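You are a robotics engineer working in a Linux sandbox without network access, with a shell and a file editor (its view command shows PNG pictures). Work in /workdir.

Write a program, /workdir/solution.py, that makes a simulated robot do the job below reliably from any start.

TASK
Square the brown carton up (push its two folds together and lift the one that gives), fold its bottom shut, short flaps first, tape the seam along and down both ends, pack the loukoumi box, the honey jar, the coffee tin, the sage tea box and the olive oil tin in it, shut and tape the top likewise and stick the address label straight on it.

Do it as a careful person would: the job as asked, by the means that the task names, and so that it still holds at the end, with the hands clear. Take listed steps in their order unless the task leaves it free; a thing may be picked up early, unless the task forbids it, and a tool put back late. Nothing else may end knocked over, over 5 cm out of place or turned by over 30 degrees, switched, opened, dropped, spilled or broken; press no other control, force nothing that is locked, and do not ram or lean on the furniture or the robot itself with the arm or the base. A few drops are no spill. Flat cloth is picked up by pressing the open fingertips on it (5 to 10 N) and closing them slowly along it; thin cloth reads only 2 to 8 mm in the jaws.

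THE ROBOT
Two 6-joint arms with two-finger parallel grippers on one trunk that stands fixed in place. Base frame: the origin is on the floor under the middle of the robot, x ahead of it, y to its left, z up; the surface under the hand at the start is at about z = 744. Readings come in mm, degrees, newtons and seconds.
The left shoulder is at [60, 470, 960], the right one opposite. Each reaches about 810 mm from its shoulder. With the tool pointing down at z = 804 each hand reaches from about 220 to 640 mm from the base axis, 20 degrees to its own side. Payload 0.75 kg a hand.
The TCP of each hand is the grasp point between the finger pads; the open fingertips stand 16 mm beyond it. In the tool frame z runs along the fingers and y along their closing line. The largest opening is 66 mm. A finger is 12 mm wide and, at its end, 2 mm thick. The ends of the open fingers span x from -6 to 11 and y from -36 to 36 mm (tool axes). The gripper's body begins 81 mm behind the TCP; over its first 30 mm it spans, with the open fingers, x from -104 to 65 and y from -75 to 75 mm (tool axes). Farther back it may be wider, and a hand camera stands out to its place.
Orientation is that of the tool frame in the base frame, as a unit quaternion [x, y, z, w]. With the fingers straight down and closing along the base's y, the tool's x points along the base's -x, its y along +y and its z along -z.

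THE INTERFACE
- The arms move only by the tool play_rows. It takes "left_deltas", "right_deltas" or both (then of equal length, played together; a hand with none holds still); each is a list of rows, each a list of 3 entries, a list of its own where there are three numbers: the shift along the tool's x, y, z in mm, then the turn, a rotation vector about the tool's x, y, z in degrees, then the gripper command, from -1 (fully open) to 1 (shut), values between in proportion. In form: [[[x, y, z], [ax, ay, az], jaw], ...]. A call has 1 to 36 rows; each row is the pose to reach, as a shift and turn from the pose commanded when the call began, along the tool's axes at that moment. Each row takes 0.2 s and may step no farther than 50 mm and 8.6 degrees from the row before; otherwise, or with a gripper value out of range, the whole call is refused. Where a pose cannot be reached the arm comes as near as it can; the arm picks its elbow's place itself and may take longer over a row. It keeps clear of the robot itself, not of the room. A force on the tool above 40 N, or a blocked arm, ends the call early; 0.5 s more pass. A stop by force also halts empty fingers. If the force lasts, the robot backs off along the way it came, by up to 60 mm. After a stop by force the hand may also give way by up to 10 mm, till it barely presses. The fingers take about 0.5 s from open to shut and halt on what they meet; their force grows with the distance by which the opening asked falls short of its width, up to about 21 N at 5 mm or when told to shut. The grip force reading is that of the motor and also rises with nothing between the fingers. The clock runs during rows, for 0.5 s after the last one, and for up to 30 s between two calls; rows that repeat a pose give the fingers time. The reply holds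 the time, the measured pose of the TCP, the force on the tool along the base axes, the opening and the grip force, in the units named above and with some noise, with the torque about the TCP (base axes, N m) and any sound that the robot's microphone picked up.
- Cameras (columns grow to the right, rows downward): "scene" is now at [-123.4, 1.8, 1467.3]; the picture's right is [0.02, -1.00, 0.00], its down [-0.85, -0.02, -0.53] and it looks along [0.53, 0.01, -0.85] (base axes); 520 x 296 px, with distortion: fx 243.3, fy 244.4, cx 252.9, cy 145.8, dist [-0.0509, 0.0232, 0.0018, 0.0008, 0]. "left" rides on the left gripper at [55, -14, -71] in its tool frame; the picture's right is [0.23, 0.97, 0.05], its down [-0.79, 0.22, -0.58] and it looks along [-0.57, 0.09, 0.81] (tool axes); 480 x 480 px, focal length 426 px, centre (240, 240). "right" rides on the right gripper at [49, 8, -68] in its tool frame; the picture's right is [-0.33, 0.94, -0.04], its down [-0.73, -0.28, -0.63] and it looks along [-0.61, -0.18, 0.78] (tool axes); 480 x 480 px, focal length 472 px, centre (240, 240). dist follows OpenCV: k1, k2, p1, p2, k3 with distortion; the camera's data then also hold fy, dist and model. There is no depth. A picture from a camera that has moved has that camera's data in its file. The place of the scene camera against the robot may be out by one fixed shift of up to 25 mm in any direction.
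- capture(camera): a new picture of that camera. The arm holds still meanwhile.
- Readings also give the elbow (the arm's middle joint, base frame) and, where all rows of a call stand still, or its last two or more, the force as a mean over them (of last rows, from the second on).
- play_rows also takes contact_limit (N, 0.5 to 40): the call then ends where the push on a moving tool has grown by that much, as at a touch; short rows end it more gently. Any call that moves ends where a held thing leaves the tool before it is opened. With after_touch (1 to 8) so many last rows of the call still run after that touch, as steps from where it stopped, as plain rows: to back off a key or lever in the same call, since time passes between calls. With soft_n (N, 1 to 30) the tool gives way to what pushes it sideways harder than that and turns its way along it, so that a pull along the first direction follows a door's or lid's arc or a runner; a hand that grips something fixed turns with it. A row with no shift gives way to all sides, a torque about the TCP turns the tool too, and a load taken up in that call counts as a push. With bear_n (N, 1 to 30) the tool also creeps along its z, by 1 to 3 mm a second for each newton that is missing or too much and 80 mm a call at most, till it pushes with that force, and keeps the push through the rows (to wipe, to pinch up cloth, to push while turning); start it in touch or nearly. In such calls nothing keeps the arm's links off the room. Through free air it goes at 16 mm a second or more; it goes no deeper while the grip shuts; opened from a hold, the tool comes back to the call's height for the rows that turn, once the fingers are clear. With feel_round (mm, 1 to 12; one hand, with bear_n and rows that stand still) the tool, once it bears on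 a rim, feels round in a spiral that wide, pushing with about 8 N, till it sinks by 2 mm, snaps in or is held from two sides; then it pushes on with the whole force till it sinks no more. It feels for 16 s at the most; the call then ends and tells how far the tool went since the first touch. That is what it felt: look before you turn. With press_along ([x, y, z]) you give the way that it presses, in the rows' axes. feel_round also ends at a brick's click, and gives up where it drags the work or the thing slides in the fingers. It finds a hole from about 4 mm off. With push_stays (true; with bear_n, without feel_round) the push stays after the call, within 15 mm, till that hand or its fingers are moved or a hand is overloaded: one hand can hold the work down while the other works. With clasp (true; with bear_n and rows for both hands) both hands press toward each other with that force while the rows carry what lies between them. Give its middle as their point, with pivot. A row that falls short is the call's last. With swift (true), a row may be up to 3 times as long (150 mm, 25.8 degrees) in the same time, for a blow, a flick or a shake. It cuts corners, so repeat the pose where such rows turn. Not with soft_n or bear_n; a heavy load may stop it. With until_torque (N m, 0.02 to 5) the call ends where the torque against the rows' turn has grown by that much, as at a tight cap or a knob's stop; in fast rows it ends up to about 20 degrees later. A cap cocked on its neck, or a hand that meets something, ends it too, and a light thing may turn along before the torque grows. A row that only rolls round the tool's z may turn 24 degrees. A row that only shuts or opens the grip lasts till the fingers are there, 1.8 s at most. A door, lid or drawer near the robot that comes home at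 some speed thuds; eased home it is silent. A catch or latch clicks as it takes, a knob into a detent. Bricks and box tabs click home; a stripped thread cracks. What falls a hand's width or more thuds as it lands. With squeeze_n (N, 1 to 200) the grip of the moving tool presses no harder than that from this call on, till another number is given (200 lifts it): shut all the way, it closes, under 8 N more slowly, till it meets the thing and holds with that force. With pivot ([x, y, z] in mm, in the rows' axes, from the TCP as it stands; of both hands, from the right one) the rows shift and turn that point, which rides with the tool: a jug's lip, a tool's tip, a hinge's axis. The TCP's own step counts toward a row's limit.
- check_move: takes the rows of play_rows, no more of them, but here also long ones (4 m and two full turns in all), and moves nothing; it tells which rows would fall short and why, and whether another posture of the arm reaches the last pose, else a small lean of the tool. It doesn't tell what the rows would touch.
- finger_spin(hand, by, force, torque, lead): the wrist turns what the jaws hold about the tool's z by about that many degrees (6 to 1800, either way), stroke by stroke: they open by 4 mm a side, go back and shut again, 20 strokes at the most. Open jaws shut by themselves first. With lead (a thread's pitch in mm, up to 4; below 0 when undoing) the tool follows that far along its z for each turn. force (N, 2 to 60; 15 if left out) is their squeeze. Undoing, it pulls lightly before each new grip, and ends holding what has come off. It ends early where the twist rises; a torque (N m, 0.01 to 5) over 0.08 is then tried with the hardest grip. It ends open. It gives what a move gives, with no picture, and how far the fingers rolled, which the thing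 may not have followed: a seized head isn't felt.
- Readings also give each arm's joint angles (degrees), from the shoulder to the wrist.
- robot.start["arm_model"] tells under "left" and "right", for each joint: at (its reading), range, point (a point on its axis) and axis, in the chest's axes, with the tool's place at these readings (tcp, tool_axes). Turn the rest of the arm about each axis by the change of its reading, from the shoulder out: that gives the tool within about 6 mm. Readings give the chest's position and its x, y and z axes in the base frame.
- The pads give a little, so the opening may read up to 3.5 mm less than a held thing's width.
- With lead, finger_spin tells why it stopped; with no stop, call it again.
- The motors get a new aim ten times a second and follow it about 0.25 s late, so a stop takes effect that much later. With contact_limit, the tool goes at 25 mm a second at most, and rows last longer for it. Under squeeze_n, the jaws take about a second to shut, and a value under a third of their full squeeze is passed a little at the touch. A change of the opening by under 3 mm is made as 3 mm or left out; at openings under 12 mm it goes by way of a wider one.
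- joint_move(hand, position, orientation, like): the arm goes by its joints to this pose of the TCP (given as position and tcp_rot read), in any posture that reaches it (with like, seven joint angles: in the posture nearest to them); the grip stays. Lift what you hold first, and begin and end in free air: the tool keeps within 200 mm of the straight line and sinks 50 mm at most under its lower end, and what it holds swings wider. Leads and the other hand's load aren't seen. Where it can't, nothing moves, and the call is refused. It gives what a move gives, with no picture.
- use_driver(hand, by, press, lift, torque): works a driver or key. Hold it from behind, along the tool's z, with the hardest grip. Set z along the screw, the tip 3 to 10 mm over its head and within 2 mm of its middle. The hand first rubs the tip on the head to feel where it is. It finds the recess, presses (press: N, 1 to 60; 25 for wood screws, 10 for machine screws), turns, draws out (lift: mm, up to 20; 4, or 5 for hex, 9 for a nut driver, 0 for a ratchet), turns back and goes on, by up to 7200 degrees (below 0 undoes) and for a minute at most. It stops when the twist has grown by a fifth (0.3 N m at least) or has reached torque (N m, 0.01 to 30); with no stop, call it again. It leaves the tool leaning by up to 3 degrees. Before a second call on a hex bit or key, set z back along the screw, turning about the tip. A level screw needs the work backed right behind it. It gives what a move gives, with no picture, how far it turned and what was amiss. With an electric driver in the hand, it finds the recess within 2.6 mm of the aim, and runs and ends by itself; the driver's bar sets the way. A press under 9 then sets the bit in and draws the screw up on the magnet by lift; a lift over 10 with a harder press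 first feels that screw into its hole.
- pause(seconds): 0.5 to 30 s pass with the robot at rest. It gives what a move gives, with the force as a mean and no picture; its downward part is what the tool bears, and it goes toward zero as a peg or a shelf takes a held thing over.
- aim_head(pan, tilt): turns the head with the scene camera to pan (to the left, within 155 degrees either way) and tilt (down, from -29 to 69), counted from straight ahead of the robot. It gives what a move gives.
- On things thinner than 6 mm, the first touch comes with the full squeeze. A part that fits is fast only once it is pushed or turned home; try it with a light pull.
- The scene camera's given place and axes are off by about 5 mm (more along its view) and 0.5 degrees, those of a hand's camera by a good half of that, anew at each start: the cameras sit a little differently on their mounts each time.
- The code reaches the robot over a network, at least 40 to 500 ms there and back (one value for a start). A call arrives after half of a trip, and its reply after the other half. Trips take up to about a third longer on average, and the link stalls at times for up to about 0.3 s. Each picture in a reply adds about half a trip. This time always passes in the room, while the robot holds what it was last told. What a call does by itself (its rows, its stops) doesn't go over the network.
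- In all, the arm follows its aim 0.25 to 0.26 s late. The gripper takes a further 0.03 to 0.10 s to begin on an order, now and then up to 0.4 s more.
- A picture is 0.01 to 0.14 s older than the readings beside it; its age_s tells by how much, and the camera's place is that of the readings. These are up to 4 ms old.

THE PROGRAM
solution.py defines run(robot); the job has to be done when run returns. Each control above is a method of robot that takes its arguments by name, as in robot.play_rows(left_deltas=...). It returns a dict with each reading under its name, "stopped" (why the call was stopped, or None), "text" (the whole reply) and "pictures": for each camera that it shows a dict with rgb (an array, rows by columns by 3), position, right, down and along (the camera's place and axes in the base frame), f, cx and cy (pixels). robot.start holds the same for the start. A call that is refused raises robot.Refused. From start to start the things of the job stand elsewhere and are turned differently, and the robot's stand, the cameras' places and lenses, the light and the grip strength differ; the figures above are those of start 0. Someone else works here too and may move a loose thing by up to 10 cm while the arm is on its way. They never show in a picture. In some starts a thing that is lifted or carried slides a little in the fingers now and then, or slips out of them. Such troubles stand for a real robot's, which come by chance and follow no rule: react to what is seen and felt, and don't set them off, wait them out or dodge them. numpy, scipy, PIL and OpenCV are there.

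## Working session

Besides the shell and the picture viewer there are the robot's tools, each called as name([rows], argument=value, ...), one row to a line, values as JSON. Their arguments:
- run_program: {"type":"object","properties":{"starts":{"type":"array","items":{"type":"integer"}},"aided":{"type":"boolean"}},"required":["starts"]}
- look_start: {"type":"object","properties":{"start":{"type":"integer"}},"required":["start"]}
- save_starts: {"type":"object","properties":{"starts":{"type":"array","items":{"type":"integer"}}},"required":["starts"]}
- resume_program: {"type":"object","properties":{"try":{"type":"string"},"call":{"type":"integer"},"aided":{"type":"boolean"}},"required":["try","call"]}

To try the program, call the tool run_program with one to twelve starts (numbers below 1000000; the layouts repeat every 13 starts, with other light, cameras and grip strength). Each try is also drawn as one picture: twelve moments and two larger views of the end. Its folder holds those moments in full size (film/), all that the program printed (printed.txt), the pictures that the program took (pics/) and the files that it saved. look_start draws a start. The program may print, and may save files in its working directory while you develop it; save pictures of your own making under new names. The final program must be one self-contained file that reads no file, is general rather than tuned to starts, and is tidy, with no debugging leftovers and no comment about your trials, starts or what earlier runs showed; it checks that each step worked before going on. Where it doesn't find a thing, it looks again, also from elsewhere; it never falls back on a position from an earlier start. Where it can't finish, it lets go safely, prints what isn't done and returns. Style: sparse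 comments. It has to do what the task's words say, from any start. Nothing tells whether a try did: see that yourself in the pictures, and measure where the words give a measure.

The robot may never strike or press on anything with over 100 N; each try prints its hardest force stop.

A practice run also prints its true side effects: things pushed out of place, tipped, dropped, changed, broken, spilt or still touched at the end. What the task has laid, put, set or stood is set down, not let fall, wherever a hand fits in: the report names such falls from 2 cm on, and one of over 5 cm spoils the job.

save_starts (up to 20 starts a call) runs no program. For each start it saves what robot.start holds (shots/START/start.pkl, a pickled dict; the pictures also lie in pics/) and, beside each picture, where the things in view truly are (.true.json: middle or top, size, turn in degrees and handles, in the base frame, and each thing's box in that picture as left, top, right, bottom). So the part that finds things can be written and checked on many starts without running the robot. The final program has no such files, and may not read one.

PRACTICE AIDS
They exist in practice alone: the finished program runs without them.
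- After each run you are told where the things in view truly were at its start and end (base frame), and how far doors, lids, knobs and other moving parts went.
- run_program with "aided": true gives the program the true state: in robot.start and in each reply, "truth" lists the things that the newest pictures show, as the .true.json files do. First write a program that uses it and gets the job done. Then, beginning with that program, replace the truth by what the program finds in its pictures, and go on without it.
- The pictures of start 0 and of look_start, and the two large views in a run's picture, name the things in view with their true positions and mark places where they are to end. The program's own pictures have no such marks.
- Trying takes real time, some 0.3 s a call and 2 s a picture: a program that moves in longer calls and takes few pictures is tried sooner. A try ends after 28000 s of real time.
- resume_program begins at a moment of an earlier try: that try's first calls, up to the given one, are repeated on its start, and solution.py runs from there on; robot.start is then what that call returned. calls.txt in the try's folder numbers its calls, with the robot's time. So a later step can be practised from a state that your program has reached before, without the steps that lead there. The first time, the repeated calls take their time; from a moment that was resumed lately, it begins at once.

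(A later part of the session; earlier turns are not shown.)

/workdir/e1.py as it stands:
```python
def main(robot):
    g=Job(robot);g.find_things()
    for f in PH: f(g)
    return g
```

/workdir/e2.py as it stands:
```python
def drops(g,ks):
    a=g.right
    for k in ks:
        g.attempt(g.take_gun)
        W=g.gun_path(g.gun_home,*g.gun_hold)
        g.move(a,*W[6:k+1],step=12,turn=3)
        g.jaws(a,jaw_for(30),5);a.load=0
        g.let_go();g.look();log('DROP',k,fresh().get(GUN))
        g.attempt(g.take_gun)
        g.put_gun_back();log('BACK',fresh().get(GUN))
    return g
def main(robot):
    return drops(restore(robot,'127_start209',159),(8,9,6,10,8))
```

```bash
cd /workdir && cat src/job.py && cat src/motion.py
```

```text
class Job(Labelling):
    def attempt(self, step, *args, tries=6):
        """Does the step, anew after a mishap.

        Where it finds no room, the hands may pass closer to things; where a mishap recurs, they take other paths."""
        mishaps = self.mishaps = []
        self.lenience = self.whim = 0
        while True:
            try:
                if mishaps:
                    self.let_go()
                    self.find_carton()
                return step(*args)
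            except Trouble as why:
                mishaps.append(re.sub(r"\d", "", str(why)))
                if len(mishaps) == tries:
                    raise
                print(f"Once more, as {why}.")
                self.lenience += 3 * mishaps[-1].startswith("there is no")
                self.whim += 2 * (mishaps[-1] in mishaps[:-1] and "slipped" not in mishaps[-1])

    def let_go(self):
        """Puts back what the hands hold, but for the label, and takes them out of the way."""
        boxes = [box for c in self.carton_states() for box in c.boxes()]
        for arm in self.arms:
            if arm.load and arm.width > 2:
                self.withdraw(arm, boxes)
                self.put_gun_back()
            arm.load, arm.push_at, arm.held = 0.0, np.zeros(3), label_balls(self.label if arm is self.left else None)
            if not arm.held:
                self.jaws(arm, jaw_for(arm.width + 12), squeeze_n=200)
            self.withdraw(arm, boxes)
        self.gun = None
        for arm in self.arms:
            self.park(arm, boxes, None if arm.held else OPEN)

    def find_things(self):
        self.survey()
        for name in THINGS:
            if name not in self.things:
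                self.attempt(self.seek, name, tries=3)

    def best_place(self, places, steps, fair, patience=40):
        """Of these places, each with a cost, the one at which the steps can be done best."""
        found = []
        for cost, place in sorted(places, key=lambda place: place[0])[:10 * patience]:
            if len(found) >= patience or any(merit > fair - cost for merit, _ in found):
                break
            with suppress(Trouble):
                rehearsal = Rehearsal(self, self.carton)
                steps(rehearsal, place)
                found.append((rehearsal.merit - cost, place))
        expect(found, "there is no room to work on the carton")
        self.rating = max(found, key=lambda f: f[0])
        return self.rating[1]

    def free_slide(self, goal):
        """Whether the carton can be slid there without meeting anything."""
        c = self.carton
        rim = np.vstack([b.rim() for b in c.boxes()]) - c.middle
        path = np.array([c.middle + t * (goal.middle - c.middle) + rim @ turn_z(t * wrap(goal.yaw - c.yaw)).T
                         for t in np.linspace(0, 1, 5)])
        gaps = np.array([distance(path, [b]).min(1) for b in self.obstacles() if b is not PLATFORM])
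        return (gaps >= np.minimum(gaps[:, :1] - 1, 15)).all() and path[-1, :, 0].min() > 165

    def place_for_squaring(self):
        c, places = self.carton, []
        for dx, dy, yaw in product(range(-140, 141, 20), range(-120, 121, 20), (c.yaw, -84, -93, -102)):
            k = c.moved(c.middle + vec(dx, dy, 0), turn_z(yaw - c.yaw))
            stretch = norm(k.p - 120 * k.R[:, 0] - shoulder("left"))
            feet = [k.p + k.R @ vec(s, -55, 0) for s in (-130, 80, 290)]
            if stretch < 740 and all(self.table_at(p) > 8 for p in feet) and self.free_slide(k):
                away = np.hypot(dx, dy) + 3 * abs(yaw - c.yaw)
                places.append((1.5 * (away > 0) + 0.015 * away + 0.05 * max(stretch - 660, 0) + 0.1 * abs(yaw + 92), k))

        def steps(job, place):
            job.carton = place
            job.unfold()
            job.lock()
            if not np.allclose(place.p, c.p):
                self.plan_drag(place)

        return self.best_place(places, steps, -15.5)

    def at_best_spot(self, steps, near=(390, -160), patience=4):
        """Does the steps at the spot for the standing carton where they go best."""
        spots = []
        for x, y in product(range(340, 541, 25), range(-100, -301, -25)):
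            p = vec(x, y, self.table + 30)
            room, edge = distance(p, sum(self.room.values(), [])), self.table_at(p)
            if edge > 95:
                spots.append((0.05 * norm(p[:2] - near) + 0.3 * max(180 - room, 0) + 0.15 * max(145 - edge, 0), p))
        return steps(self, self.attempt(self.best_place, spots, steps, 0, patience))

    def square_up(self):
        for _ in range(5 * (self.carton.opening < 10)):
            goal = self.place_for_squaring()
            if np.allclose(goal.p, self.carton.p):
                break
            self.drag(goal)
        if self.carton.opening < 68:
            self.unfold()
            self.lock()

    def fold(self, spot):
        if self.carton.lying:
            self.stand_up(spot)
            self.fold_left_flap()
            self.let_go_of_flap()
        else:
            self.place(spot)
        if self.carton.head[FRONT] < 42:
            self.fold_flaps()
        expect(all(self.carton.head > vec(30, 60, 30, 60)), "the flaps are not all folded in")

    def tape(self, spot, slack):
        """The farther to the right the carton stands, the more it is turned to spare the right wrist."""
        spare = max(-175 - spot[1], 0) / 12 + self.lenience
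        self.place(spot, max(slack - 3 * spare, 10), FACING - spare)
        self.lay_strip()

    def turn_over(self, spot):
        if self.carton.stand > 100:
            self.place(spot, 35)
            self.lay_over()

    def set_upright(self, spot):
        if self.carton.lying:
            self.stand_up(spot)
            self.let_go_of_flap()
        self.place(spot, 30)

    def pack_at(self, spot, name):
        self.see_carton()
        self.place(spot, 30)
        self.pack(name)

    def shut(self, spot):
        self.attempt(self.fold, spot)
        self.attempt(self.tape, spot, 30)

    def tape_other_end(self, spot):
        self.carton = self.carton.half_turned()
        self.attempt(self.tape, spot, 12)
        self.attempt(self.turn_over, spot)

    def fill(self, spot):
        self.attempt(self.set_upright, spot)
        for name in GOODS:
            self.attempt(self.pack_at, spot, name)
        self.clasp = max(self.clasp, 11)

    def address(self, spot):
        self.attempt(self.place, spot)
        self.attempt(self.press_label, self.attempt(self.lay_label), tries=3)


class Rehearsal(Job):
    """Plans the steps without moving, to rate a place for the carton."""

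    leeway = 0.0

    def __init__(self, job, carton):
        vars(self).update(vars(job), carton=carton, room=dict(job.room), things=dict(job.things), moved=set(),
                          merit=0.0, ratings={})
        self.left, self.right = self.arms = copy(job.left), copy(job.right)
        for arm in self.arms:
            self.travel(arm, arm.solve(vec(330, 480 * arm.side, 1040), DOWN))

    def attempt(self, step, *args, **how):
        return step(*args)

    def choose(self, *args, **how):
        ways, q = super().choose(*args, **how)
        self.ratings[tuple(q[0])] = self.rating[0] - 1.5
        self.merit += how.get("here", False) * self.rating[0]
        return ways, q

    def travel(self, arm, goal, boxes=(), jaw=None, pace=1.0):
        self.merit += self.ratings.get(tuple(goal), 0)
        _, _, p, R = chain(arm.name, goal)
        way = Way(p + arm.trim[6:9], R, arm.aim.jaw if jaw is None else jaw)
        self.play({arm: [(way, goal, arm.trail, (p, R))]}, {})

    def play(self, rows, options):
        for arm, r in rows.items():
            arm.aim, arm.aim_q, arm.trail, arm.sent = r[-1]
            arm.p, arm.R, arm.width = arm.aim.p, arm.aim.R, 33 * (1 - arm.aim.jaw)

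    def grasp(self, arm, name, width, *args):
        self.jaws(arm, jaw_for(width))

    def see_carton(self, *args, **how):
        return self.carton

    def see_thing(self, name):
        return self.note(self.things[name])

    def confirm(self, *args):
        return np.zeros(3)

    def see_gun(self):
        self.hang_gun(*hanging(*USUAL_HANG))

    def see_label(self, *args):
        return np.zeros(3), 0.0

    def check_carton(self, *args):
        pass

    resume = check_thing = check_strip = check_carton
    spy = check_strip  # DEV


STEPS = {"finding the things": Job.find_things,
         "squaring the carton up": lambda job: job.attempt(job.square_up),
         "shutting and taping its bottom": lambda job: job.at_best_spot(Job.shut),
         "taping the bottom's other end": lambda job: job.at_best_spot(Job.tape_other_end),
         "packing": lambda job: job.at_best_spot(Job.fill, (420, -230), 1),
         "shutting and taping its top": lambda job: job.at_best_spot(Job.shut),
         "taping the top's other end": lambda job: job.at_best_spot(Job.tape_other_end),
         "sticking the label on straight": lambda job: job.at_best_spot(Job.address, job.carton.middle[:2])}


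def run(robot):
    job, to_do = Job(robot), list(STEPS)
    try:
        while to_do:
            STEPS[to_do[0]](job)
            del to_do[0]
    except Exception as why:
        print(f"Stopped, as {why}. Not done: {', '.join(to_do)}.")
        job.label = None
    for _ in range(3):
        with suppress(Trouble):
            return job.let_go()


# ---------------------------------------------------------------- motion

class Trouble(Exception):
    """A step did not work."""


def expect(holds, otherwise):
    if not holds:
        raise Trouble(otherwise)


SAG = vec(0, .17, .09, .75, .48, 1.5)          # degrees per N m of the arm's own weight
GIVE = vec(.7, .25, .2, .9, .7, 2.5)           # degrees per N m of outer load
RUB = vec(.12, .31, .39, .25, .25, .25)        # degrees by which a joint trails
RUB_LOAD = vec(0, .065, .03, 0, 0, 0)
OPEN, SHUT, TIP = -1.0, 1.0, 16.0
DOWN = frame(-Z, x=-X)
NO_PUSH = np.zeros(3)


def jaw_for(width):
    return float(np.clip(1 - width / 33.0, -1, 1))


class Way:
    """A waypoint: the TCP's true pose, the jaw command and the force to exert there."""

    def __init__(self, p, R, jaw=None, push=NO_PUSH):
        self.p, self.R, self.jaw, self.push = np.asarray(p, float), R, jaw, np.asarray(push, float)


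def tip_at(point, R, jaw=None, push=NO_PUSH):
    return Way(point - TIP * R[:, 2], R, jaw, push)


class Arm:
    adrift = False  # DEV
    def __init__(self, name, start):
        self.name, self.side = name, SIDE[name]
        self.trim = np.zeros(len(SPREAD))
        self.read(start)
        camera, (p, R) = View(start["pictures"][name]), self.told
        self.mount = R.T @ (camera.p - p), R.T @ camera.R
        self.aim, self.aim_q = Way(self.p, self.R, OPEN), self.q.copy()
        self.sent, self.adrift, self.gripped = self.told, True, False
        self.trail, self.bias, self.rub = np.zeros(6), np.zeros(6), RUB.copy()
        self.load, self.load_at, self.push_at, self.held = 0.0, np.zeros(3), np.zeros(3), []

    def read(self, reply):
        n = self.name
        q = np.delete(reply[n + "_joint angles"], 2)
        _, _, p, R = chain(n, q)
        self.told = vec(*reply[n + "_position"]), Rotation.from_quat(reply[n + "_tcp_rot"]).as_matrix()
        self.q = q + joint_step(n, q, np.r_[self.told[0] - p, logm(self.told[1] @ R.T)])
        self.true_q = self.q + joint_error(self.trim, own_weight(n, self.q))
        _, _, p, self.R = chain(n, self.true_q)
        self.p = p + self.trim[6:9]
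        self.force, self.width = vec(*reply[n + "_ft_force"]), reply[n + "_grip_width"]

    @property
    def tip(self):
        return self.p + TIP * self.R[:, 2]

    def solve(self, p, R, near=None, slack=1.0):
        """The posture for this pose that is nearest to near, if it is within the limits."""
        qs = postures(self.name, p - self.trim[6:9], R)
        if near is not None:
            qs = sorted(qs, key=lambda q: np.abs(wrap(q - near)).sum())[:1]
        qs = [q for q in qs if margin(q - self.trim[:6]) >= slack]
        return qs[0] if qs else None

    def learn(self, share):
        """Makes up from now on for a share of what the joints have just missed their aim by."""
        gap = np.r_[self.aim.p - self.p, logm(self.aim.R @ self.R.T)]
        miss = np.clip(joint_step(self.name, self.q, gap), -1.2, 1.2)
        self.bias = np.clip(self.bias + share / 2 * miss, -1.2, 1.2)
        self.rub = np.clip(self.rub + share / 2 * miss * self.trail, 0, 1.5)

    def command(self, q, way, trail):
        """The pose to ask for so that the soft joints come to rest at q."""
        weight = own_weight(self.name, q)
        outer = torques(self.name, q, way.p + way.R @ self.load_at, -self.load * Z)
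        outer -= torques(self.name, q, way.p + way.R @ self.push_at, way.push)
        asked = q - joint_error(self.trim, weight) - SAG * weight - GIVE * outer + self.bias
        asked += (self.rub + RUB_LOAD * np.abs(weight + outer)) * trail
        return chain(self.name, np.clip(asked, LIMITS[:, 0] + 0.3, LIMITS[:, 1] - 0.3))[2:]


def stop_of(reply):
    return reply["stopped"] or next((key for key in reply if "out of reach" in key), None)


class Rig:
    def __init__(self, robot):
        self.robot = robot
        self.left, self.right = Arm("left", robot.start), Arm("right", robot.start)
        self.arms = (self.left, self.right)

    def call(self, name, **args):
        try:
            reply = getattr(self.robot, name)(**args)
        except self.robot.Refused as why:
            raise Trouble(f"{name} was refused: {why}")
        for arm in self.arms if "left_position" in reply else ():
            arm.read(reply)
            if stop_of(reply):
                arm.sent, arm.adrift = arm.told, True
        return reply

    def jump(self, arm, p, R, q=None):
        """Goes by the joints, through free air."""
        q = arm.solve(p, R) if q is None else q
        if q is None:
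            raise Trouble(f"a place is out of the {arm.name} hand's reach")
        way = Way(p, R, arm.aim.jaw)
        trail = np.clip(arm.trail + (q - arm.aim_q) / 0.15, -1, 1)
        self.send(arm, (way, q, trail, arm.command(q, way, trail)))

    def send(self, arm, row):
        _, q, _, (p, R) = row
        reply = self.call("joint_move", hand=arm.name, position=p.tolist(), like=np.insert(q, 2, 0).tolist(),
                          orientation=Rotation.from_matrix(R).as_quat().tolist())
        if not stop_of(reply):
            arm.aim, arm.aim_q, arm.trail, arm.sent, arm.adrift = *row, False
        self.check(reply, [arm])

    def resume(self, arm):
        """A stop leaves the commanded pose known only roughly, till a move by the joints sets it."""
        if arm.adrift:
            with suppress(Trouble):
                self.jump(arm, arm.aim.p, arm.aim.R, arm.aim_q)

    def check(self, reply, arms):
        if stop_of(reply):
            for arm in arms:
                arm.aim, arm.aim_q = Way(arm.p, arm.R, arm.aim.jaw), arm.true_q
            raise Trouble(f"a move ended early ({stop_of(reply).split(';')[0]})")

    def move(self, arm, *ways, **how):
        self.move_both({arm: ways}, **how)

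    def move_both(self, paths, step=25.0, turn=6.0, free=False, **options):
        """Straight lines through the waypoints, which the hands reach together; free: they end touching nothing."""
        for arm in paths:
            self.resume(arm)
        rows = {arm: [(arm.aim, arm.aim_q, arm.trail, arm.sent)] for arm in paths}
        for k in range(max(map(len, paths.values()))):
            legs = {arm: (rows[arm][-1][0], ways[min(k, len(ways) - 1)]) for arm, ways in paths.items()}
            n = max(max(norm(b.p - a.p) / step, norm(logm(a.R.T @ b.R)) / turn, norm(b.push - a.push) / 3, 1)
                    for a, b in legs.values())
            n = int(np.ceil(n - 1e-6))
            for arm, (a, b) in legs.items():
                spin = logm(a.R.T @ b.R)
                for t in np.arange(1, n + 1) / n:
                    way = Way(a.p + t * (b.p - a.p), a.R @ expm(t * spin), a.jaw if b.jaw is None else b.jaw,
                              a.push + t * (b.push - a.push))
                    _, before, trail, _ = rows[arm][-1]
                    q = arm.solve(way.p, way.R, before)
                    if q is None or np.abs(q - before).max() > 45:
                        raise Trouble(f"a place is out of the {arm.name} hand's reach")
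                    trail = np.clip(trail + (q - before) / 0.15, -1, 1)
                    rows[arm].append((way, q, trail, arm.command(q, way, trail)))
        self.play(rows, options)
        for arm in paths if free else ():
            arm.learn(0.85)

    def play(self, rows, options):
        k = 1
        while k < len(next(iter(rows.values()))):
            steps = [(r, r[k][3][0] - r[k - 1][3][0], logm(r[k - 1][3][1].T @ r[k][3][1])) for r in rows.values()]
            if all(norm(shift) < 48 and norm(turn) < 8.3 for _, shift, turn in steps):
                k += 1
                continue
            for r, shift, turn in steps:
                p, R = r[k - 1][3]
                r.insert(k, (*r[k][:3], (p + shift / 2, R @ expm(turn / 2))))
        total, first = len(next(iter(rows.values()))), 1
        while first < total:
            end = first + 1
            while end < min(total, first + 36) and all(
                    norm(logm(arm.sent[1].T @ r[end][3][1])) < 150 for arm, r in rows.items()):
                end += 1
            deltas = {}
            for arm, r in rows.items():
                p0, R0 = arm.sent
                deltas[arm.name + "_deltas"] = [[(R0.T @ (p - p0)).tolist(), logm(R0.T @ R).tolist(), way.jaw]
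                                                for way, _, _, (p, R) in r[first:end]]
            resting = {arm: (arm.aim, arm.aim_q, arm.trail, arm.sent) for arm in self.arms if not arm.adrift}
            reply = self.call("play_rows", **deltas, **options)
            gave = re.search(r"row (\d+).*held thing left", reply["stopped"] or "")
            if gave and not any(arm.gripped for arm in rows):
                # A flap that gives way between the fingers ends the call like a lost load.
                end = min(end, first + int(gave[1]))
                for arm, row in {**resting, **{arm: r[end - 1] for arm, r in rows.items()}}.items():
                    self.send(arm, row)
            else:
                for arm, r in rows.items():
                    arm.aim, arm.aim_q, arm.trail, sent = r[end - 1]
                    arm.sent = arm.told if stop_of(reply) else sent
                self.check(reply, rows)
            first = end

    def jaws(self, arm, jaw, rows=3, **options):
        arm.gripped = False
        self.move(arm, *[Way(arm.aim.p, arm.aim.R, jaw, arm.aim.push)] * rows, **options)

    def grasp(self, arm, name, width, slack, squeeze=200):
        self.jaws(arm, SHUT, 7, squeeze_n=squeeze)
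        expect(abs(arm.width - width) < slack, f"missed the {name}")
        arm.gripped = True

    def look(self, arm=None):
        camera = arm.name if arm else "scene"
        return View(self.call("capture", camera=camera)["pictures"][camera], arm)
```

resume_program(try="127_start209", call=159, aided=true)

```text
start 209: the program ran to its end; ended at 863 s after 183 calls; force stops 0; side effects: parcel gun on the floor; parcel gun is still touched; picture: runs/136_start209/film.png
truly, at the start (base frame, mm): brown carton middle [457.0, -129.0, 734.0], turned -91.0 degrees; loukoumi box middle [330.0, 147.0, 750.0], turned -108.0 degrees; brown carton inside top [412.0, -129.0, 816.0], turned -91.0 degrees; honey jar middle [419.0, 130.0, 764.0], turned -179.0 degrees; coffee tin middle [550.0, 115.0, 766.0], turned -69.0 degrees; sage tea box middle [400.0, 317.0, 768.0], turned -157.0 degrees; olive oil tin middle [270.0, 275.0, 766.0], turned 2.0 degrees; address label middle [519.0, 220.0, 808.0], turned -86.0 degrees; brown carton front bottom flap middle [365.0, -128.0, 734.0], turned to 0.0 degrees (shut 90.0, open 0.0); brown carton left bottom flap middle [370.0, -88.0, 741.0], turned to 0.0 degrees (shut 90.0, open 0.0); brown carton left wall middle [458.0, -89.0, 741.0], turned to 2.0 degrees (shut 90.0, open 0.0); brown carton back bottom flap middle [363.0, -288.0, 744.0], turned to 0.0 degrees (shut 90.0, open 0.0); brown carton back wall middle [454.0, -289.0, 744.0], turned to 178.0 degrees (shut 90.0, open 0.0); brown carton front top flap middle [548.0, -131.0, 734.0], turned to 0.0 degrees (shut 90.0, open 0.0); brown carton left top flap middle [545.0, -91.0, 741.0], turned to 0.0 degrees (shut 90.0, open 0.0);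 brown carton back top flap middle [545.0, -291.0, 744.0], turned to 0.0 degrees (shut 90.0, open 0.0)
truly, at the end (base frame, mm): brown carton middle [308.0, -141.0, 864.0], turned -93.0 degrees; loukoumi box middle [330.0, 147.0, 750.0], turned -108.0 degrees; honey jar middle [419.0, 130.0, 764.0], turned -179.0 degrees; coffee tin middle [550.0, 115.0, 766.0], turned -69.0 degrees; sage tea box middle [400.0, 317.0, 768.0], turned -157.0 degrees; olive oil tin middle [270.0, 275.0, 766.0], turned 2.0 degrees; address label middle [519.0, 220.0, 808.0], turned -86.0 degrees; label feeder middle [545.0, 222.0, 770.0], turned -86.0 degrees; brown carton left bottom flap middle [394.0, -65.0, 913.0], turned to 87.1 degrees (shut 90.0, open 0.0); brown carton right bottom flap middle [384.0, -227.0, 913.0], turned to 87.3 degrees (shut 90.0, open 0.0); brown carton back bottom flap middle [439.0, -149.0, 940.0], turned to 51.0 degrees (shut 90.0, open 0.0); leaflet middle [747.0, -55.0, 865.0], turned -86.0 degrees; brown carton back wall middle [471.0, -151.0, 864.0], turned to 90.2 degrees (shut 90.0, open 0.0); brown carton front bottom flap middle [337.0, -143.0, 943.0], turned to 46.7 degrees (shut 90.0, open 0.0)
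truly, parts that move: brown carton front bottom flap turns from 90 (shut) to 0 (open) degrees: 0 at the start, 0 to 46.7 on the way, 46.7 at the end; brown carton left bottom flap turns from 90 (shut) to 0 (open) degrees: 0 at the start, 0 to 87.1 on the way, 87.1 at the end; brown carton left wall turns from 90 (shut) to 0 (open) degrees: 2 at the start, 2 to 89.8 on the way, 89.8 at the end; brown carton back bottom flap turns from 90 (shut) to 0 (open) degrees: 0 at the start, 0 to 51 on the way, 51 at the end; brown carton back wall turns from 90 (shut) to 0 (open) degrees: 178 at the start, 90.2 to 178 on the way, 90.2 at the end; brown carton front top flap turns from 90 (shut) to 0 (open) degrees: 0 at the start, 0 to 0.7 on the way, 0.7 at the end; brown carton left top flap turns from 90 (shut) to 0 (open) degrees: 0 at the start, 0 to 0 on the way, 0 at the end; brown carton back top flap turns from 90 (shut) to 0 (open) degrees: 0 at the start, 0 to 1.1 on the way, 1.1 at the end
```

```bash
cd /workdir && ./dl 136:209; ./lg 136:209 | tail -60 | cut -c1-200
```

```text
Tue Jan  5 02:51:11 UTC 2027
 conf 163 0 0 0 0.62/100 true 0 0 -2
DROP 8 'centre': [479.0, -472.0, 760.0], 'yaw': -15.0, 'tilt': 174, 
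 T 184 red tape gun 476 -469 762 toppled 307 125 58 y-15 0.04/80 0.65/112 None
 conf 188 0 8 0 0.64/211 true 2 8 -1
BACK 'centre': [485.0, -531.0, 761.0], 'yaw': -32.0, 'tilt': 0, 
 conf 208 3 4 0 0.55/111 true 4 5 -2
DROP 9 'centre': [398.0, -437.0, 782.0], 'yaw': -34.0, 'tilt': 90, 
 T 228 red tape gun 399 -435 782 toppled 307 58 98 y-34 0.15/79 0.69/110 None
 T 237 red tape gun 308 -543 762 0.14/110 0.74/413 None
237 PRINT Once more, as there is no room for the right hand (-6 mm).
249 PRINT Once more, as there is no room for the right hand (-6 mm).
261 PRINT Once more, as there is no room for the right hand (-6 mm).
 conf 276 1 -3 0 0.62/180 true 1 1 0
281 !! stopped in row 11 (right hand): the held thing left the tool; the commanded pose is now the measured one thud
281 PRINT Once more, as a move ended early (stopped in row 11 (right hand): the held thing left the tool).
313 TROUBLE seek the red tape gun is not to be seen
 T 313 red tape gun None 0.07/94 0.33/89 None
313 PRINT Once more, as the red tape gun is not to be seen.
342 TROUBLE seek the red tape gun is not to be seen
 T 342 red tape gun None 0.03/95 0.35/86 None
FAIL drops > attempt > take_gun > see_thing > seek <run_path>.Trouble: the red tape gun is not to be seen
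308 pic right
 chose r 5 of 270 score -2.3 gap 73.2 tilt 49 toward 49 [35 21 80 20 32 129]
309 r p [419 -78 1017] e [-2.1 -0.3 -3.8] [-0.7 0.3 0.1] q [51 18 77 -11 60 44] F [-4 -5 -0] w 66.0
310 r p [534 -93 1026] e [-1 0.3 -1.5] [0 0.3 -0.2] q [36 21 80 16 32 132] F [-0 -0 3] w 66.0
311 pic right
 chose r 6 of 270 score -1.5 gap 166.9 tilt 52 toward 32 [-39 -16 129 57 62 62]
312 r p [387 -545 1029] e [0.1 0.5 0.7] [-0.1 -0.1 0.3] q [-38 -16 128 54 63 65] F [6 -5 1] w 66.0
313 pic right
313 TROUBLE seek the red tape gun is not to be seen
 T 313 red tape gun None 0.07/94 0.33/89 None
313 PRINT Once more, as the red tape gun is not to be seen.
== 313 let_go 454s
314 l p [535 197 1028] e [1.5 0.6 -0.6] [-0.1 -0.3 -0.1] q [29 10 97 13 24 135] F [2 -0 4] w 66.0
315 r p [386 -544 1029] e [-0.4 1.2 0.4] [0 -0.2 0.1] q [-38 -17 129 54 62 65] F [6 -6 2] w 66.0
 chose l 0 of 1 score -4.9 gap 166.8 tilt 0 toward -180 [-2 -17 111 0 85 -2]
316 l p [330 480 1040] e [-0.2 0 0.2] [0.3 -0.1 0.2] q [-1 -17 111 -2 85 -4] F [8 -0 2] w 66.0
 chose r 0 of 1 score -5.0 gap 166.9 tilt 0 toward -180 [-2 -17 112 0 85 -2]
317 r p [332 -481 1043] e [1.7 -1.3 2.8] [0.1 -0.6 -0.3] q [-1 -17 111 -3 85 1] F [0 0 -5] w 66.0
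 chose l 56 of 270 score -8.0 gap 33.8 tilt 4 toward -28 [58 18 67 -2 92 -28]
318 l p [310 85 1055] e [-0.8 -1 -0.2] [-0.1 0.1 -0.3] q [59 18 67 -4 91 -31] F [-7 11 -7] w 66.0
319 pic left
 chose r 13 of 270 score -8.4 gap 27.4 tilt 5 toward -49 [28 -13 107 -5 85 -60]
320 r p [331 -349 1048] e [0.6 -0.9 -0.5] [0 0.2 0.1] q [28 -12 106 -8 85 -58] F [-6 -4 -4] w 66.0
321 pic right
 chose l 0 of 1 score -2.3 gap 166.8 tilt 0 toward -180 [-2 -17 111 0 85 -2]
322 l p [333 479 1040] e [2.6 -1 0.2] [-0.1 -0.2 0 ] q [-1 -16 111 -2 84 -4] F [9 1 5] w 66.0
 chose r 0 of 1 score -2.0 gap 32.7 tilt 0 toward -180 [-2 -17 112 0 85 -2]
323 r p [330 -480 1043] e [0.4 0.4 2.5] [-0 -0.6 0.2] q [-1 -17 111 -4 85 1] F [6 0 2] w 66.0
324 pic scene
 C 324 (387 -145 864) y-93 t0 o90 H[46 86 50 91] 0.78/710 0.78/710 err (-1 0 0) y0.0 o0 H[-1 -2 -1 nan]
325 pic scene
== 325 seek red tape gun 503s
326 pic scene
 chose r 1 of 270 score -1.0 gap 68.0 tilt 20 toward 171 [-10 -19 136 -0 83 31]
327 r p [214 -501 939] e [-0.3 -0.1 -1.7] [-0 -0.1 0 ] q [-9 -19 136 -4 82 33] F [6 -1 0] w 66.0
328 pic right
 chose r 5 of 270 score -1.6 gap 45.0 tilt 61 toward 44 [-96 -3 141 35 95 -9]
329 r p [161 -595 946] e [-0.3 -1.3 -0.5] [0.1 0 0 ] q [-95 -2 140 31 95 -7] F [0 -1 2] w 66.0
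330 pic right
 chose r 0 of 1 score -7.4 gap 166.9 tilt 0 toward -180 [-2 -17 112 0 85 -2]
331 r p [329 -479 1038] e [-0.9 0.5 -1.9] [0 0.2 -0 ] q [-1 -17 112 -4 85 1] F [0 0 -3] w 66.0
 chose l 7 of 270 score -1.5 gap 145.9 tilt 52 toward 12 [65 -11 123 -57 66 -85]
332 l p [352 306 1022] e [0.5 0.7 -1.8] [-0 0 0.2] q [55 -12 121 -50 68 -75] F [1 0 4] w 66.0
333 l p [336 252 1027] e [0.7 1.3 -2.2] [0.2 0.2 0.2] q [65 -11 123 -59 65 -88] F [0 -2 3] w 66.0
334 pic left
 chose l 6 of 270 score -1.9 gap 144.1 tilt 51 toward 28 [45 26 74 -51 71 -94]
335 l p [536 206 1031] e [2.2 3.2 2.4] [0.2 0.1 0.5] q [46 26 73 -53 71 -97] F [-8 10 -2] w 66.0
336 pic left
 chose r 17 of 270 score -1.3 gap 50.7 tilt 28 toward -180 [46 33 52 21 113 43]
337 r p [321 -97 1027] e [-2.3 2.4 2.4] [0.2 -0.3 0.4] q [48 33 51 18 113 45] F [-11 -12 -6] w 66.0
338 pic right
 chose r 4 of 270 score -1.3 gap 82.6 tilt 45 toward 66 [31 26 71 33 49 103]
339 r p [530 -96 1023] e [-2.4 -3.2 -4.2] [-0.1 0.4 0.1] q [32 26 72 30 49 105] F [-0 0 1] w 66.0
340 pic right
 chose r 0 of 270 score -1.6 gap 158.2 tilt 29 toward 152 [-17 12 87 6 110 -7]
341 r p [375 -547 1027] e [1.8 -0.4 1.4] [-0.3 -0.7 -0.5] q [-16 11 86 2 109 -4] F [10 -4 0] w 66.0
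342 pic right
342 TROUBLE seek the red tape gun is not to be seen
 T 342 red tape gun None 0.03/95 0.35/86 None
FAIL drops > attempt > take_gun > see_thing > seek <run_path>.Trouble: the red tape gun is not to be seen
```

View /workdir/runs/136_start209/film.png

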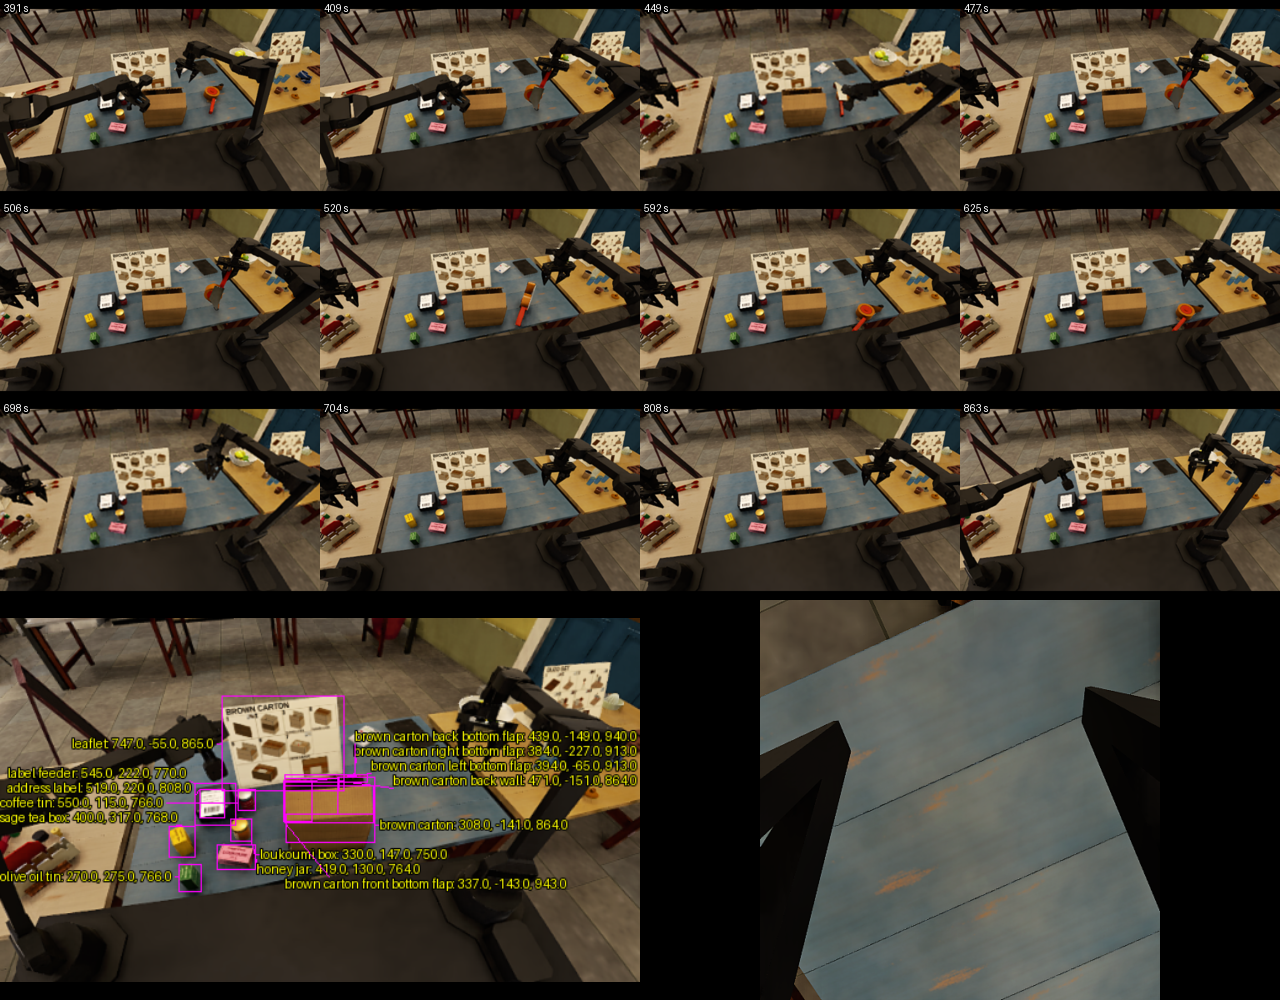

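```bash
cd /workdir && ./lr 136:209 226 283 190 | grep -v ' pic ' | tail -62
```

```text
 chose r 17 of 270 score -0.8 gap 46.8 tilt 17 toward 150 [-33 -12 134 -1 76 -47]
235 r p [220 -577 922] e [2 0.1 0.8] F [7 -5 0] w 66.0
 chose r 0 of 1 score -0.5 gap 166.9 tilt 0 toward -180 [-2 -17 112 0 85 -2]
237 r p [331 -477 1043] e [0.6 2.9 2.7] F [1 -0 -5] w 66.0
 T 237 red tape gun 308 -543 762 0.14/110 0.74/413 None
== 237 let_go 215s
238 l p [328 479 1039] e [-1.7 -0.6 -0.9] F [6 -0 -0] w 66.0
239 r p [330 -478 1043] e [0.5 2.1 3.1] F [3 -0 -2] w 66.0
 chose l 10 of 270 score -3.8 gap 41.9 tilt 76 toward -61 [54 -1 122 -22 -18 -158]
240 l p [448 241 1023] e [-0.2 0.9 -2 ] F [1 -0 5] w 66.0
241 l p [335 49 1055] e [0.1 -0.7 -2.2] F [-1 -1 4] w 66.0
 chose r 33 of 270 score -8.0 gap 66.2 tilt 21 toward 168 [17 -1 88 11 112 -36]
243 r p [327 -351 1095] e [1.2 0.4 -1.5] F [-8 -2 -5] w 66.0
 chose l 0 of 1 score -1.6 gap 166.8 tilt 0 toward -180 [-2 -17 111 0 85 -2]
245 l p [431 371 1019] e [-0.3 0.6 2.7] F [1 -1 -7] w 66.0
246 l p [330 479 1042] e [0 -0.7 2 ] F [0 -1 -6] w 66.0
 chose r 0 of 1 score -0.3 gap 32.7 tilt 0 toward -180 [-2 -17 112 0 85 -2]
247 r p [331 -479 1040] e [0.7 0.6 -0 ] F [8 -0 3] w 66.0
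 C 248 (387 -145 864) y-93 t0 o90 H[47 86 50 87] 0.80/792 0.80/787 err (-1 0 0) y-0.3 o0 H[0 -2 -1 nan]
 T 249 red tape gun 308 -543 762 0.67/94 err -1 -1 0 tilt 0
== 249 let_go 246s
250 l p [330 479 1043] e [0 -0.8 2.7] F [0 -1 -3] w 66.0
251 r p [331 -480 1040] e [0.6 0.2 -0.5] F [8 0 4] w 66.0
 chose l 10 of 270 score -3.9 gap 42.1 tilt 76 toward -61 [54 -1 122 -22 -18 -158]
252 l p [447 242 1024] e [0.4 1.2 -0.5] F [1 -1 4] w 66.0
253 l p [333 51 1056] e [-0.5 1.2 -1.1] F [0 -1 4] w 66.0
 chose r 13 of 270 score -8.5 gap 27.4 tilt 5 toward -49 [28 -13 106 -5 85 -60]
255 r p [332 -347 1049] e [1.3 0.9 0.6] F [-5 -3 -1] w 66.0
 chose l 0 of 1 score -2.1 gap 166.8 tilt 0 toward -180 [-2 -17 111 0 85 -2]
257 l p [432 370 1018] e [1.1 -0.1 1.9] F [1 -1 -6] w 66.0
258 l p [332 480 1041] e [2.1 -0.1 1.2] F [2 1 -5] w 66.0
 chose r 0 of 1 score -1.4 gap 32.7 tilt 0 toward -180 [-2 -17 112 0 85 -2]
259 r p [329 -479 1037] e [-0.7 0.8 -2.6] F [1 1 4] w 66.0
 C 260 (387 -145 864) y-93 t0 o90 H[47 86 50 86] 0.80/792 0.80/796 err (-1 0 0) y-0.1 o0 H[0 -1 -1 nan]
 T 261 red tape gun 308 -543 762 0.66/94 err -1 -1 0 tilt 0
== 261 let_go 274s
262 l p [331 480 1043] e [1.3 -0.1 2.6] F [5 -1 -2] w 66.0
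263 r p [329 -479 1037] e [-0.8 0.7 -2.7] F [1 -0 -0] w 66.0
 chose l 10 of 270 score -5.0 gap 42.1 tilt 76 toward -61 [54 -1 122 -22 -18 -158]
264 l p [448 241 1024] e [1.2 0.3 -0.5] F [0 -0 4] w 66.0
265 l p [334 50 1057] e [0.5 0.2 0 ] F [-0 -0 3] w 66.0
 chose r 18 of 270 score -8.6 gap 63.8 tilt 53 toward 129 [1 1 97 43 114 5]
267 r p [323 -344 1101] e [-0.2 0.1 0.8] F [-8 -0 -4] w 66.0
 chose l 0 of 1 score -11.9 gap 166.8 tilt 0 toward -180 [-2 -17 111 0 85 -2]
269 l p [430 372 1016] e [-0.5 1.2 -0.3] F [2 -0 -7] w 66.0
270 l p [330 480 1039] e [0.2 0 -0.8] F [2 0 -6] w 66.0
 chose r 0 of 1 score -1.4 gap 32.7 tilt 0 toward -180 [-2 -17 112 0 85 -2]
271 r p [330 -480 1039] e [0.2 0.1 -0.8] F [8 -1 3] w 66.0
 C 272 (387 -145 864) y-93 t0 o90 H[47 86 50 87] 0.81/753 0.80/750 err (-1 0 0) y-0.2 o1 H[0 -2 -1 nan]
 T 273 red tape gun 308 -543 762 0.69/95 err -1 -1 0 tilt 0
 chose r 27 of 75 score -31.8 gap -6.0 tilt 0 toward -32 [-6 23 121 0 36 26]
274 r p [248 -490 854] e [-1.4 -0.7 -0.7] F [2 -0 3] w 66.0
 conf 276 1 -3 0 0.62/180 true 1 1 0
277 r p [251 -493 811] e [-0.2 -1.5 0.8] F [1 1 5] w 66.0
278 r p [252 -492 770] e [0.7 -0.7 -0.4] F [2 1 4] w 66.0
279 r p [252 -492 769] e [0.6 -0.7 -1 ] F [0 -0 5] w 21.8
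280 r p [248 -491 925] e [-1.1 -1.5 -0.9] F [1 -0 -8] w 21.8
281 !! stopped in row 11 (right hand): the held thing left the tool; the commanded pose is now the measured one thud
281 r p [210 -475 1016] e [-147 24.5 -0.1] F [2 -0 2] w 0.0
== 281 let_go 321s
282 l p [330 481 1041] e [-0.3 0.6 1.5] F [-0 0 -6] w 66.0
283 l p [330 480 1042] e [-0.2 0.5 1.7] F [0 -1 -5] w 66.0
```

```bash
cd /workdir && sed -i 's/(8,9,6,10,8)/(8,10,8,8,7)/' e2.py && ./mk e1.py && time ./fuzz 42 43; ./mk e2.py
```

```text
real	2m27.615s
user	4m47.761s
sys	0m0.425s
```

resume_program(try="127_start209", call=159, aided=true)

```text
start 209: the program ran to its end; ended at 755 s after 167 calls; force stops 0; side effects: none; picture: runs/137_start209/film.png
truly, at the start (base frame, mm): brown carton middle [457.0, -129.0, 734.0], turned -91.0 degrees; loukoumi box middle [330.0, 147.0, 750.0], turned -108.0 degrees; brown carton inside top [412.0, -129.0, 816.0], turned -91.0 degrees; honey jar middle [419.0, 130.0, 764.0], turned -179.0 degrees; coffee tin middle [550.0, 115.0, 766.0], turned -69.0 degrees; sage tea box middle [400.0, 317.0, 768.0], turned -157.0 degrees; olive oil tin middle [270.0, 275.0, 766.0], turned 2.0 degrees; address label middle [519.0, 220.0, 808.0], turned -86.0 degrees; brown carton front bottom flap middle [365.0, -128.0, 734.0], turned to 0.0 degrees (shut 90.0, open 0.0); brown carton left bottom flap middle [370.0, -88.0, 741.0], turned to 0.0 degrees (shut 90.0, open 0.0); brown carton left wall middle [458.0, -89.0, 741.0], turned to 2.0 degrees (shut 90.0, open 0.0); brown carton back bottom flap middle [363.0, -288.0, 744.0], turned to 0.0 degrees (shut 90.0, open 0.0); brown carton back wall middle [454.0, -289.0, 744.0], turned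 to 178.0 degrees (shut 90.0, open 0.0); brown carton front top flap middle [548.0, -131.0, 734.0], turned to 0.0 degrees (shut 90.0, open 0.0); brown carton left top flap middle [545.0, -91.0, 741.0], turned to 0.0 degrees (shut 90.0, open 0.0); brown carton back top flap middle [545.0, -291.0, 744.0], turned to 0.0 degrees (shut 90.0, open 0.0)
truly, at the end (base frame, mm): brown carton middle [308.0, -141.0, 864.0], turned -93.0 degrees; loukoumi box middle [330.0, 147.0, 750.0], turned -108.0 degrees; brown carton inside top [389.0, -146.0, 909.0], turned -93.0 degrees; honey jar middle [419.0, 130.0, 764.0], turned -179.0 degrees; coffee tin middle [550.0, 115.0, 766.0], turned -69.0 degrees; sage tea box middle [400.0, 317.0, 768.0], turned -157.0 degrees; olive oil tin middle [270.0, 275.0, 766.0], turned 2.0 degrees; address label middle [519.0, 220.0, 808.0], turned -86.0 degrees; brown carton right wall middle [382.0, -268.0, 864.0], turned to 89.8 degrees (shut 90.0, open 0.0); brown carton right bottom flap middle [384.0, -227.0, 913.0], turned to 87.3 degrees (shut 90.0, open 0.0); red tape gun middle [469.0, -411.0, 760.0], turned -35.0 degrees; brown carton right top flap middle [382.0, -268.0, 777.0], turned to -0.0 degrees (shut 90.0, open 0.0); brown carton front bottom flap middle [337.0, -143.0, 943.0], turned to 46.7 degrees (shut 90.0, open 0.0); brown carton back bottom flap middle [439.0, -149.0, 940.0], turned to 51.0 degrees (shut 90.0, open 0.0); notched rail middle [350.0, 729.0, 767.0], turned -42.0 degrees; notched rail middle [375.0, 757.0, 767.0], turned -42.0 degrees
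truly, parts that move: brown carton front bottom flap turns from 90 (shut) to 0 (open) degrees: 0 at the start, 0 to 46.7 on the way, 46.7 at the end; brown carton left bottom flap turns from 90 (shut) to 0 (open) degrees: 0 at the start, 0 to 87.1 on the way, 87.1 at the end; brown carton left wall turns from 90 (shut) to 0 (open) degrees: 2 at the start, 2 to 89.8 on the way, 89.8 at the end; brown carton back bottom flap turns from 90 (shut) to 0 (open) degrees: 0 at the start, 0 to 51 on the way, 51 at the end; brown carton back wall turns from 90 (shut) to 0 (open) degrees: 178 at the start, 90.2 to 178 on the way, 90.2 at the end; brown carton front top flap turns from 90 (shut) to 0 (open) degrees: 0 at the start, 0 to 0.7 on the way, 0.7 at the end; brown carton left top flap turns from 90 (shut) to 0 (open) degrees: 0 at the start, 0 to 0 on the way, 0 at the end; brown carton back top flap turns from 90 (shut) to 0 (open) degrees: 0 at the start, 0 to 1.1 on the way, 1.1 at the end
```

```bash
cd /workdir && ./dl 137:209
```

```text
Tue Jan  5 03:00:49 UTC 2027
 conf 163 0 0 0 0.59/103 true 0 0 -2
DROP 8 'centre': [449.0, -429.0, 760.0], 'yaw': -21.0, 'tilt': 175, 
 T 184 red tape gun 447 -425 762 toppled 307 125 58 y-21 0.07/81 0.63/112 None
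 conf 188 -1 7 0 0.80/193 true 3 7 -1
BACK 'centre': [483.0, -533.0, 761.0], 'yaw': -32.0, 'tilt': 0, 
 conf 208 1 2 0 0.59/108 true 2 3 -2
DROP 10 'centre': [406.0, -560.0, 761.0], 'yaw': -2.0, 'tilt': 0, 
 T 228 red tape gun 406 -558 762 0.04/80 0.81/95 None
 conf 231 0 0 0 0.62/214 true 1 -1 0
BACK 'centre': [481.0, -534.0, 761.0], 'yaw': -31.0, 'tilt': 0, 
 conf 250 0 2 0 0.74/197 true 0 2 -2
DROP 8 'centre': [469.0, -411.0, 760.0], 'yaw': -35.0, 'tilt': 176, 
 T 270 red tape gun 465 -410 762 toppled 307 125 58 y-36 0.06/82 0.75/103 None
270 PRINT Once more, as there is no room for the right hand (-13 mm).
282 PRINT Once more, as there is no room for the right hand (-13 mm).
294 PRINT Once more, as there is no room for the right hand (-13 mm).
306 PRINT Once more, as there is no room for the right hand (-13 mm).
316 PRINT Once more, as there is no room for the right hand (-13 mm).
FAIL drops > attempt > take_gun > choose <run_path>.Trouble: there is no room for the right hand (-14 mm)
```

```bash
cd /workdir && ./mkf && awk 'length>120' solution.py; wc solution.py; python3 -m pyflakes solution.py 2>&1 | head; grep -n "DEV\|debug\|spy\|truth\|open(" solution.py; cp solution.py final_138.py; rm -rf src_138; cp -r src src_138
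```

```text
2619 solution.py
  2619  16925 130259 solution.py
python3.13: No module named pyflakes
```

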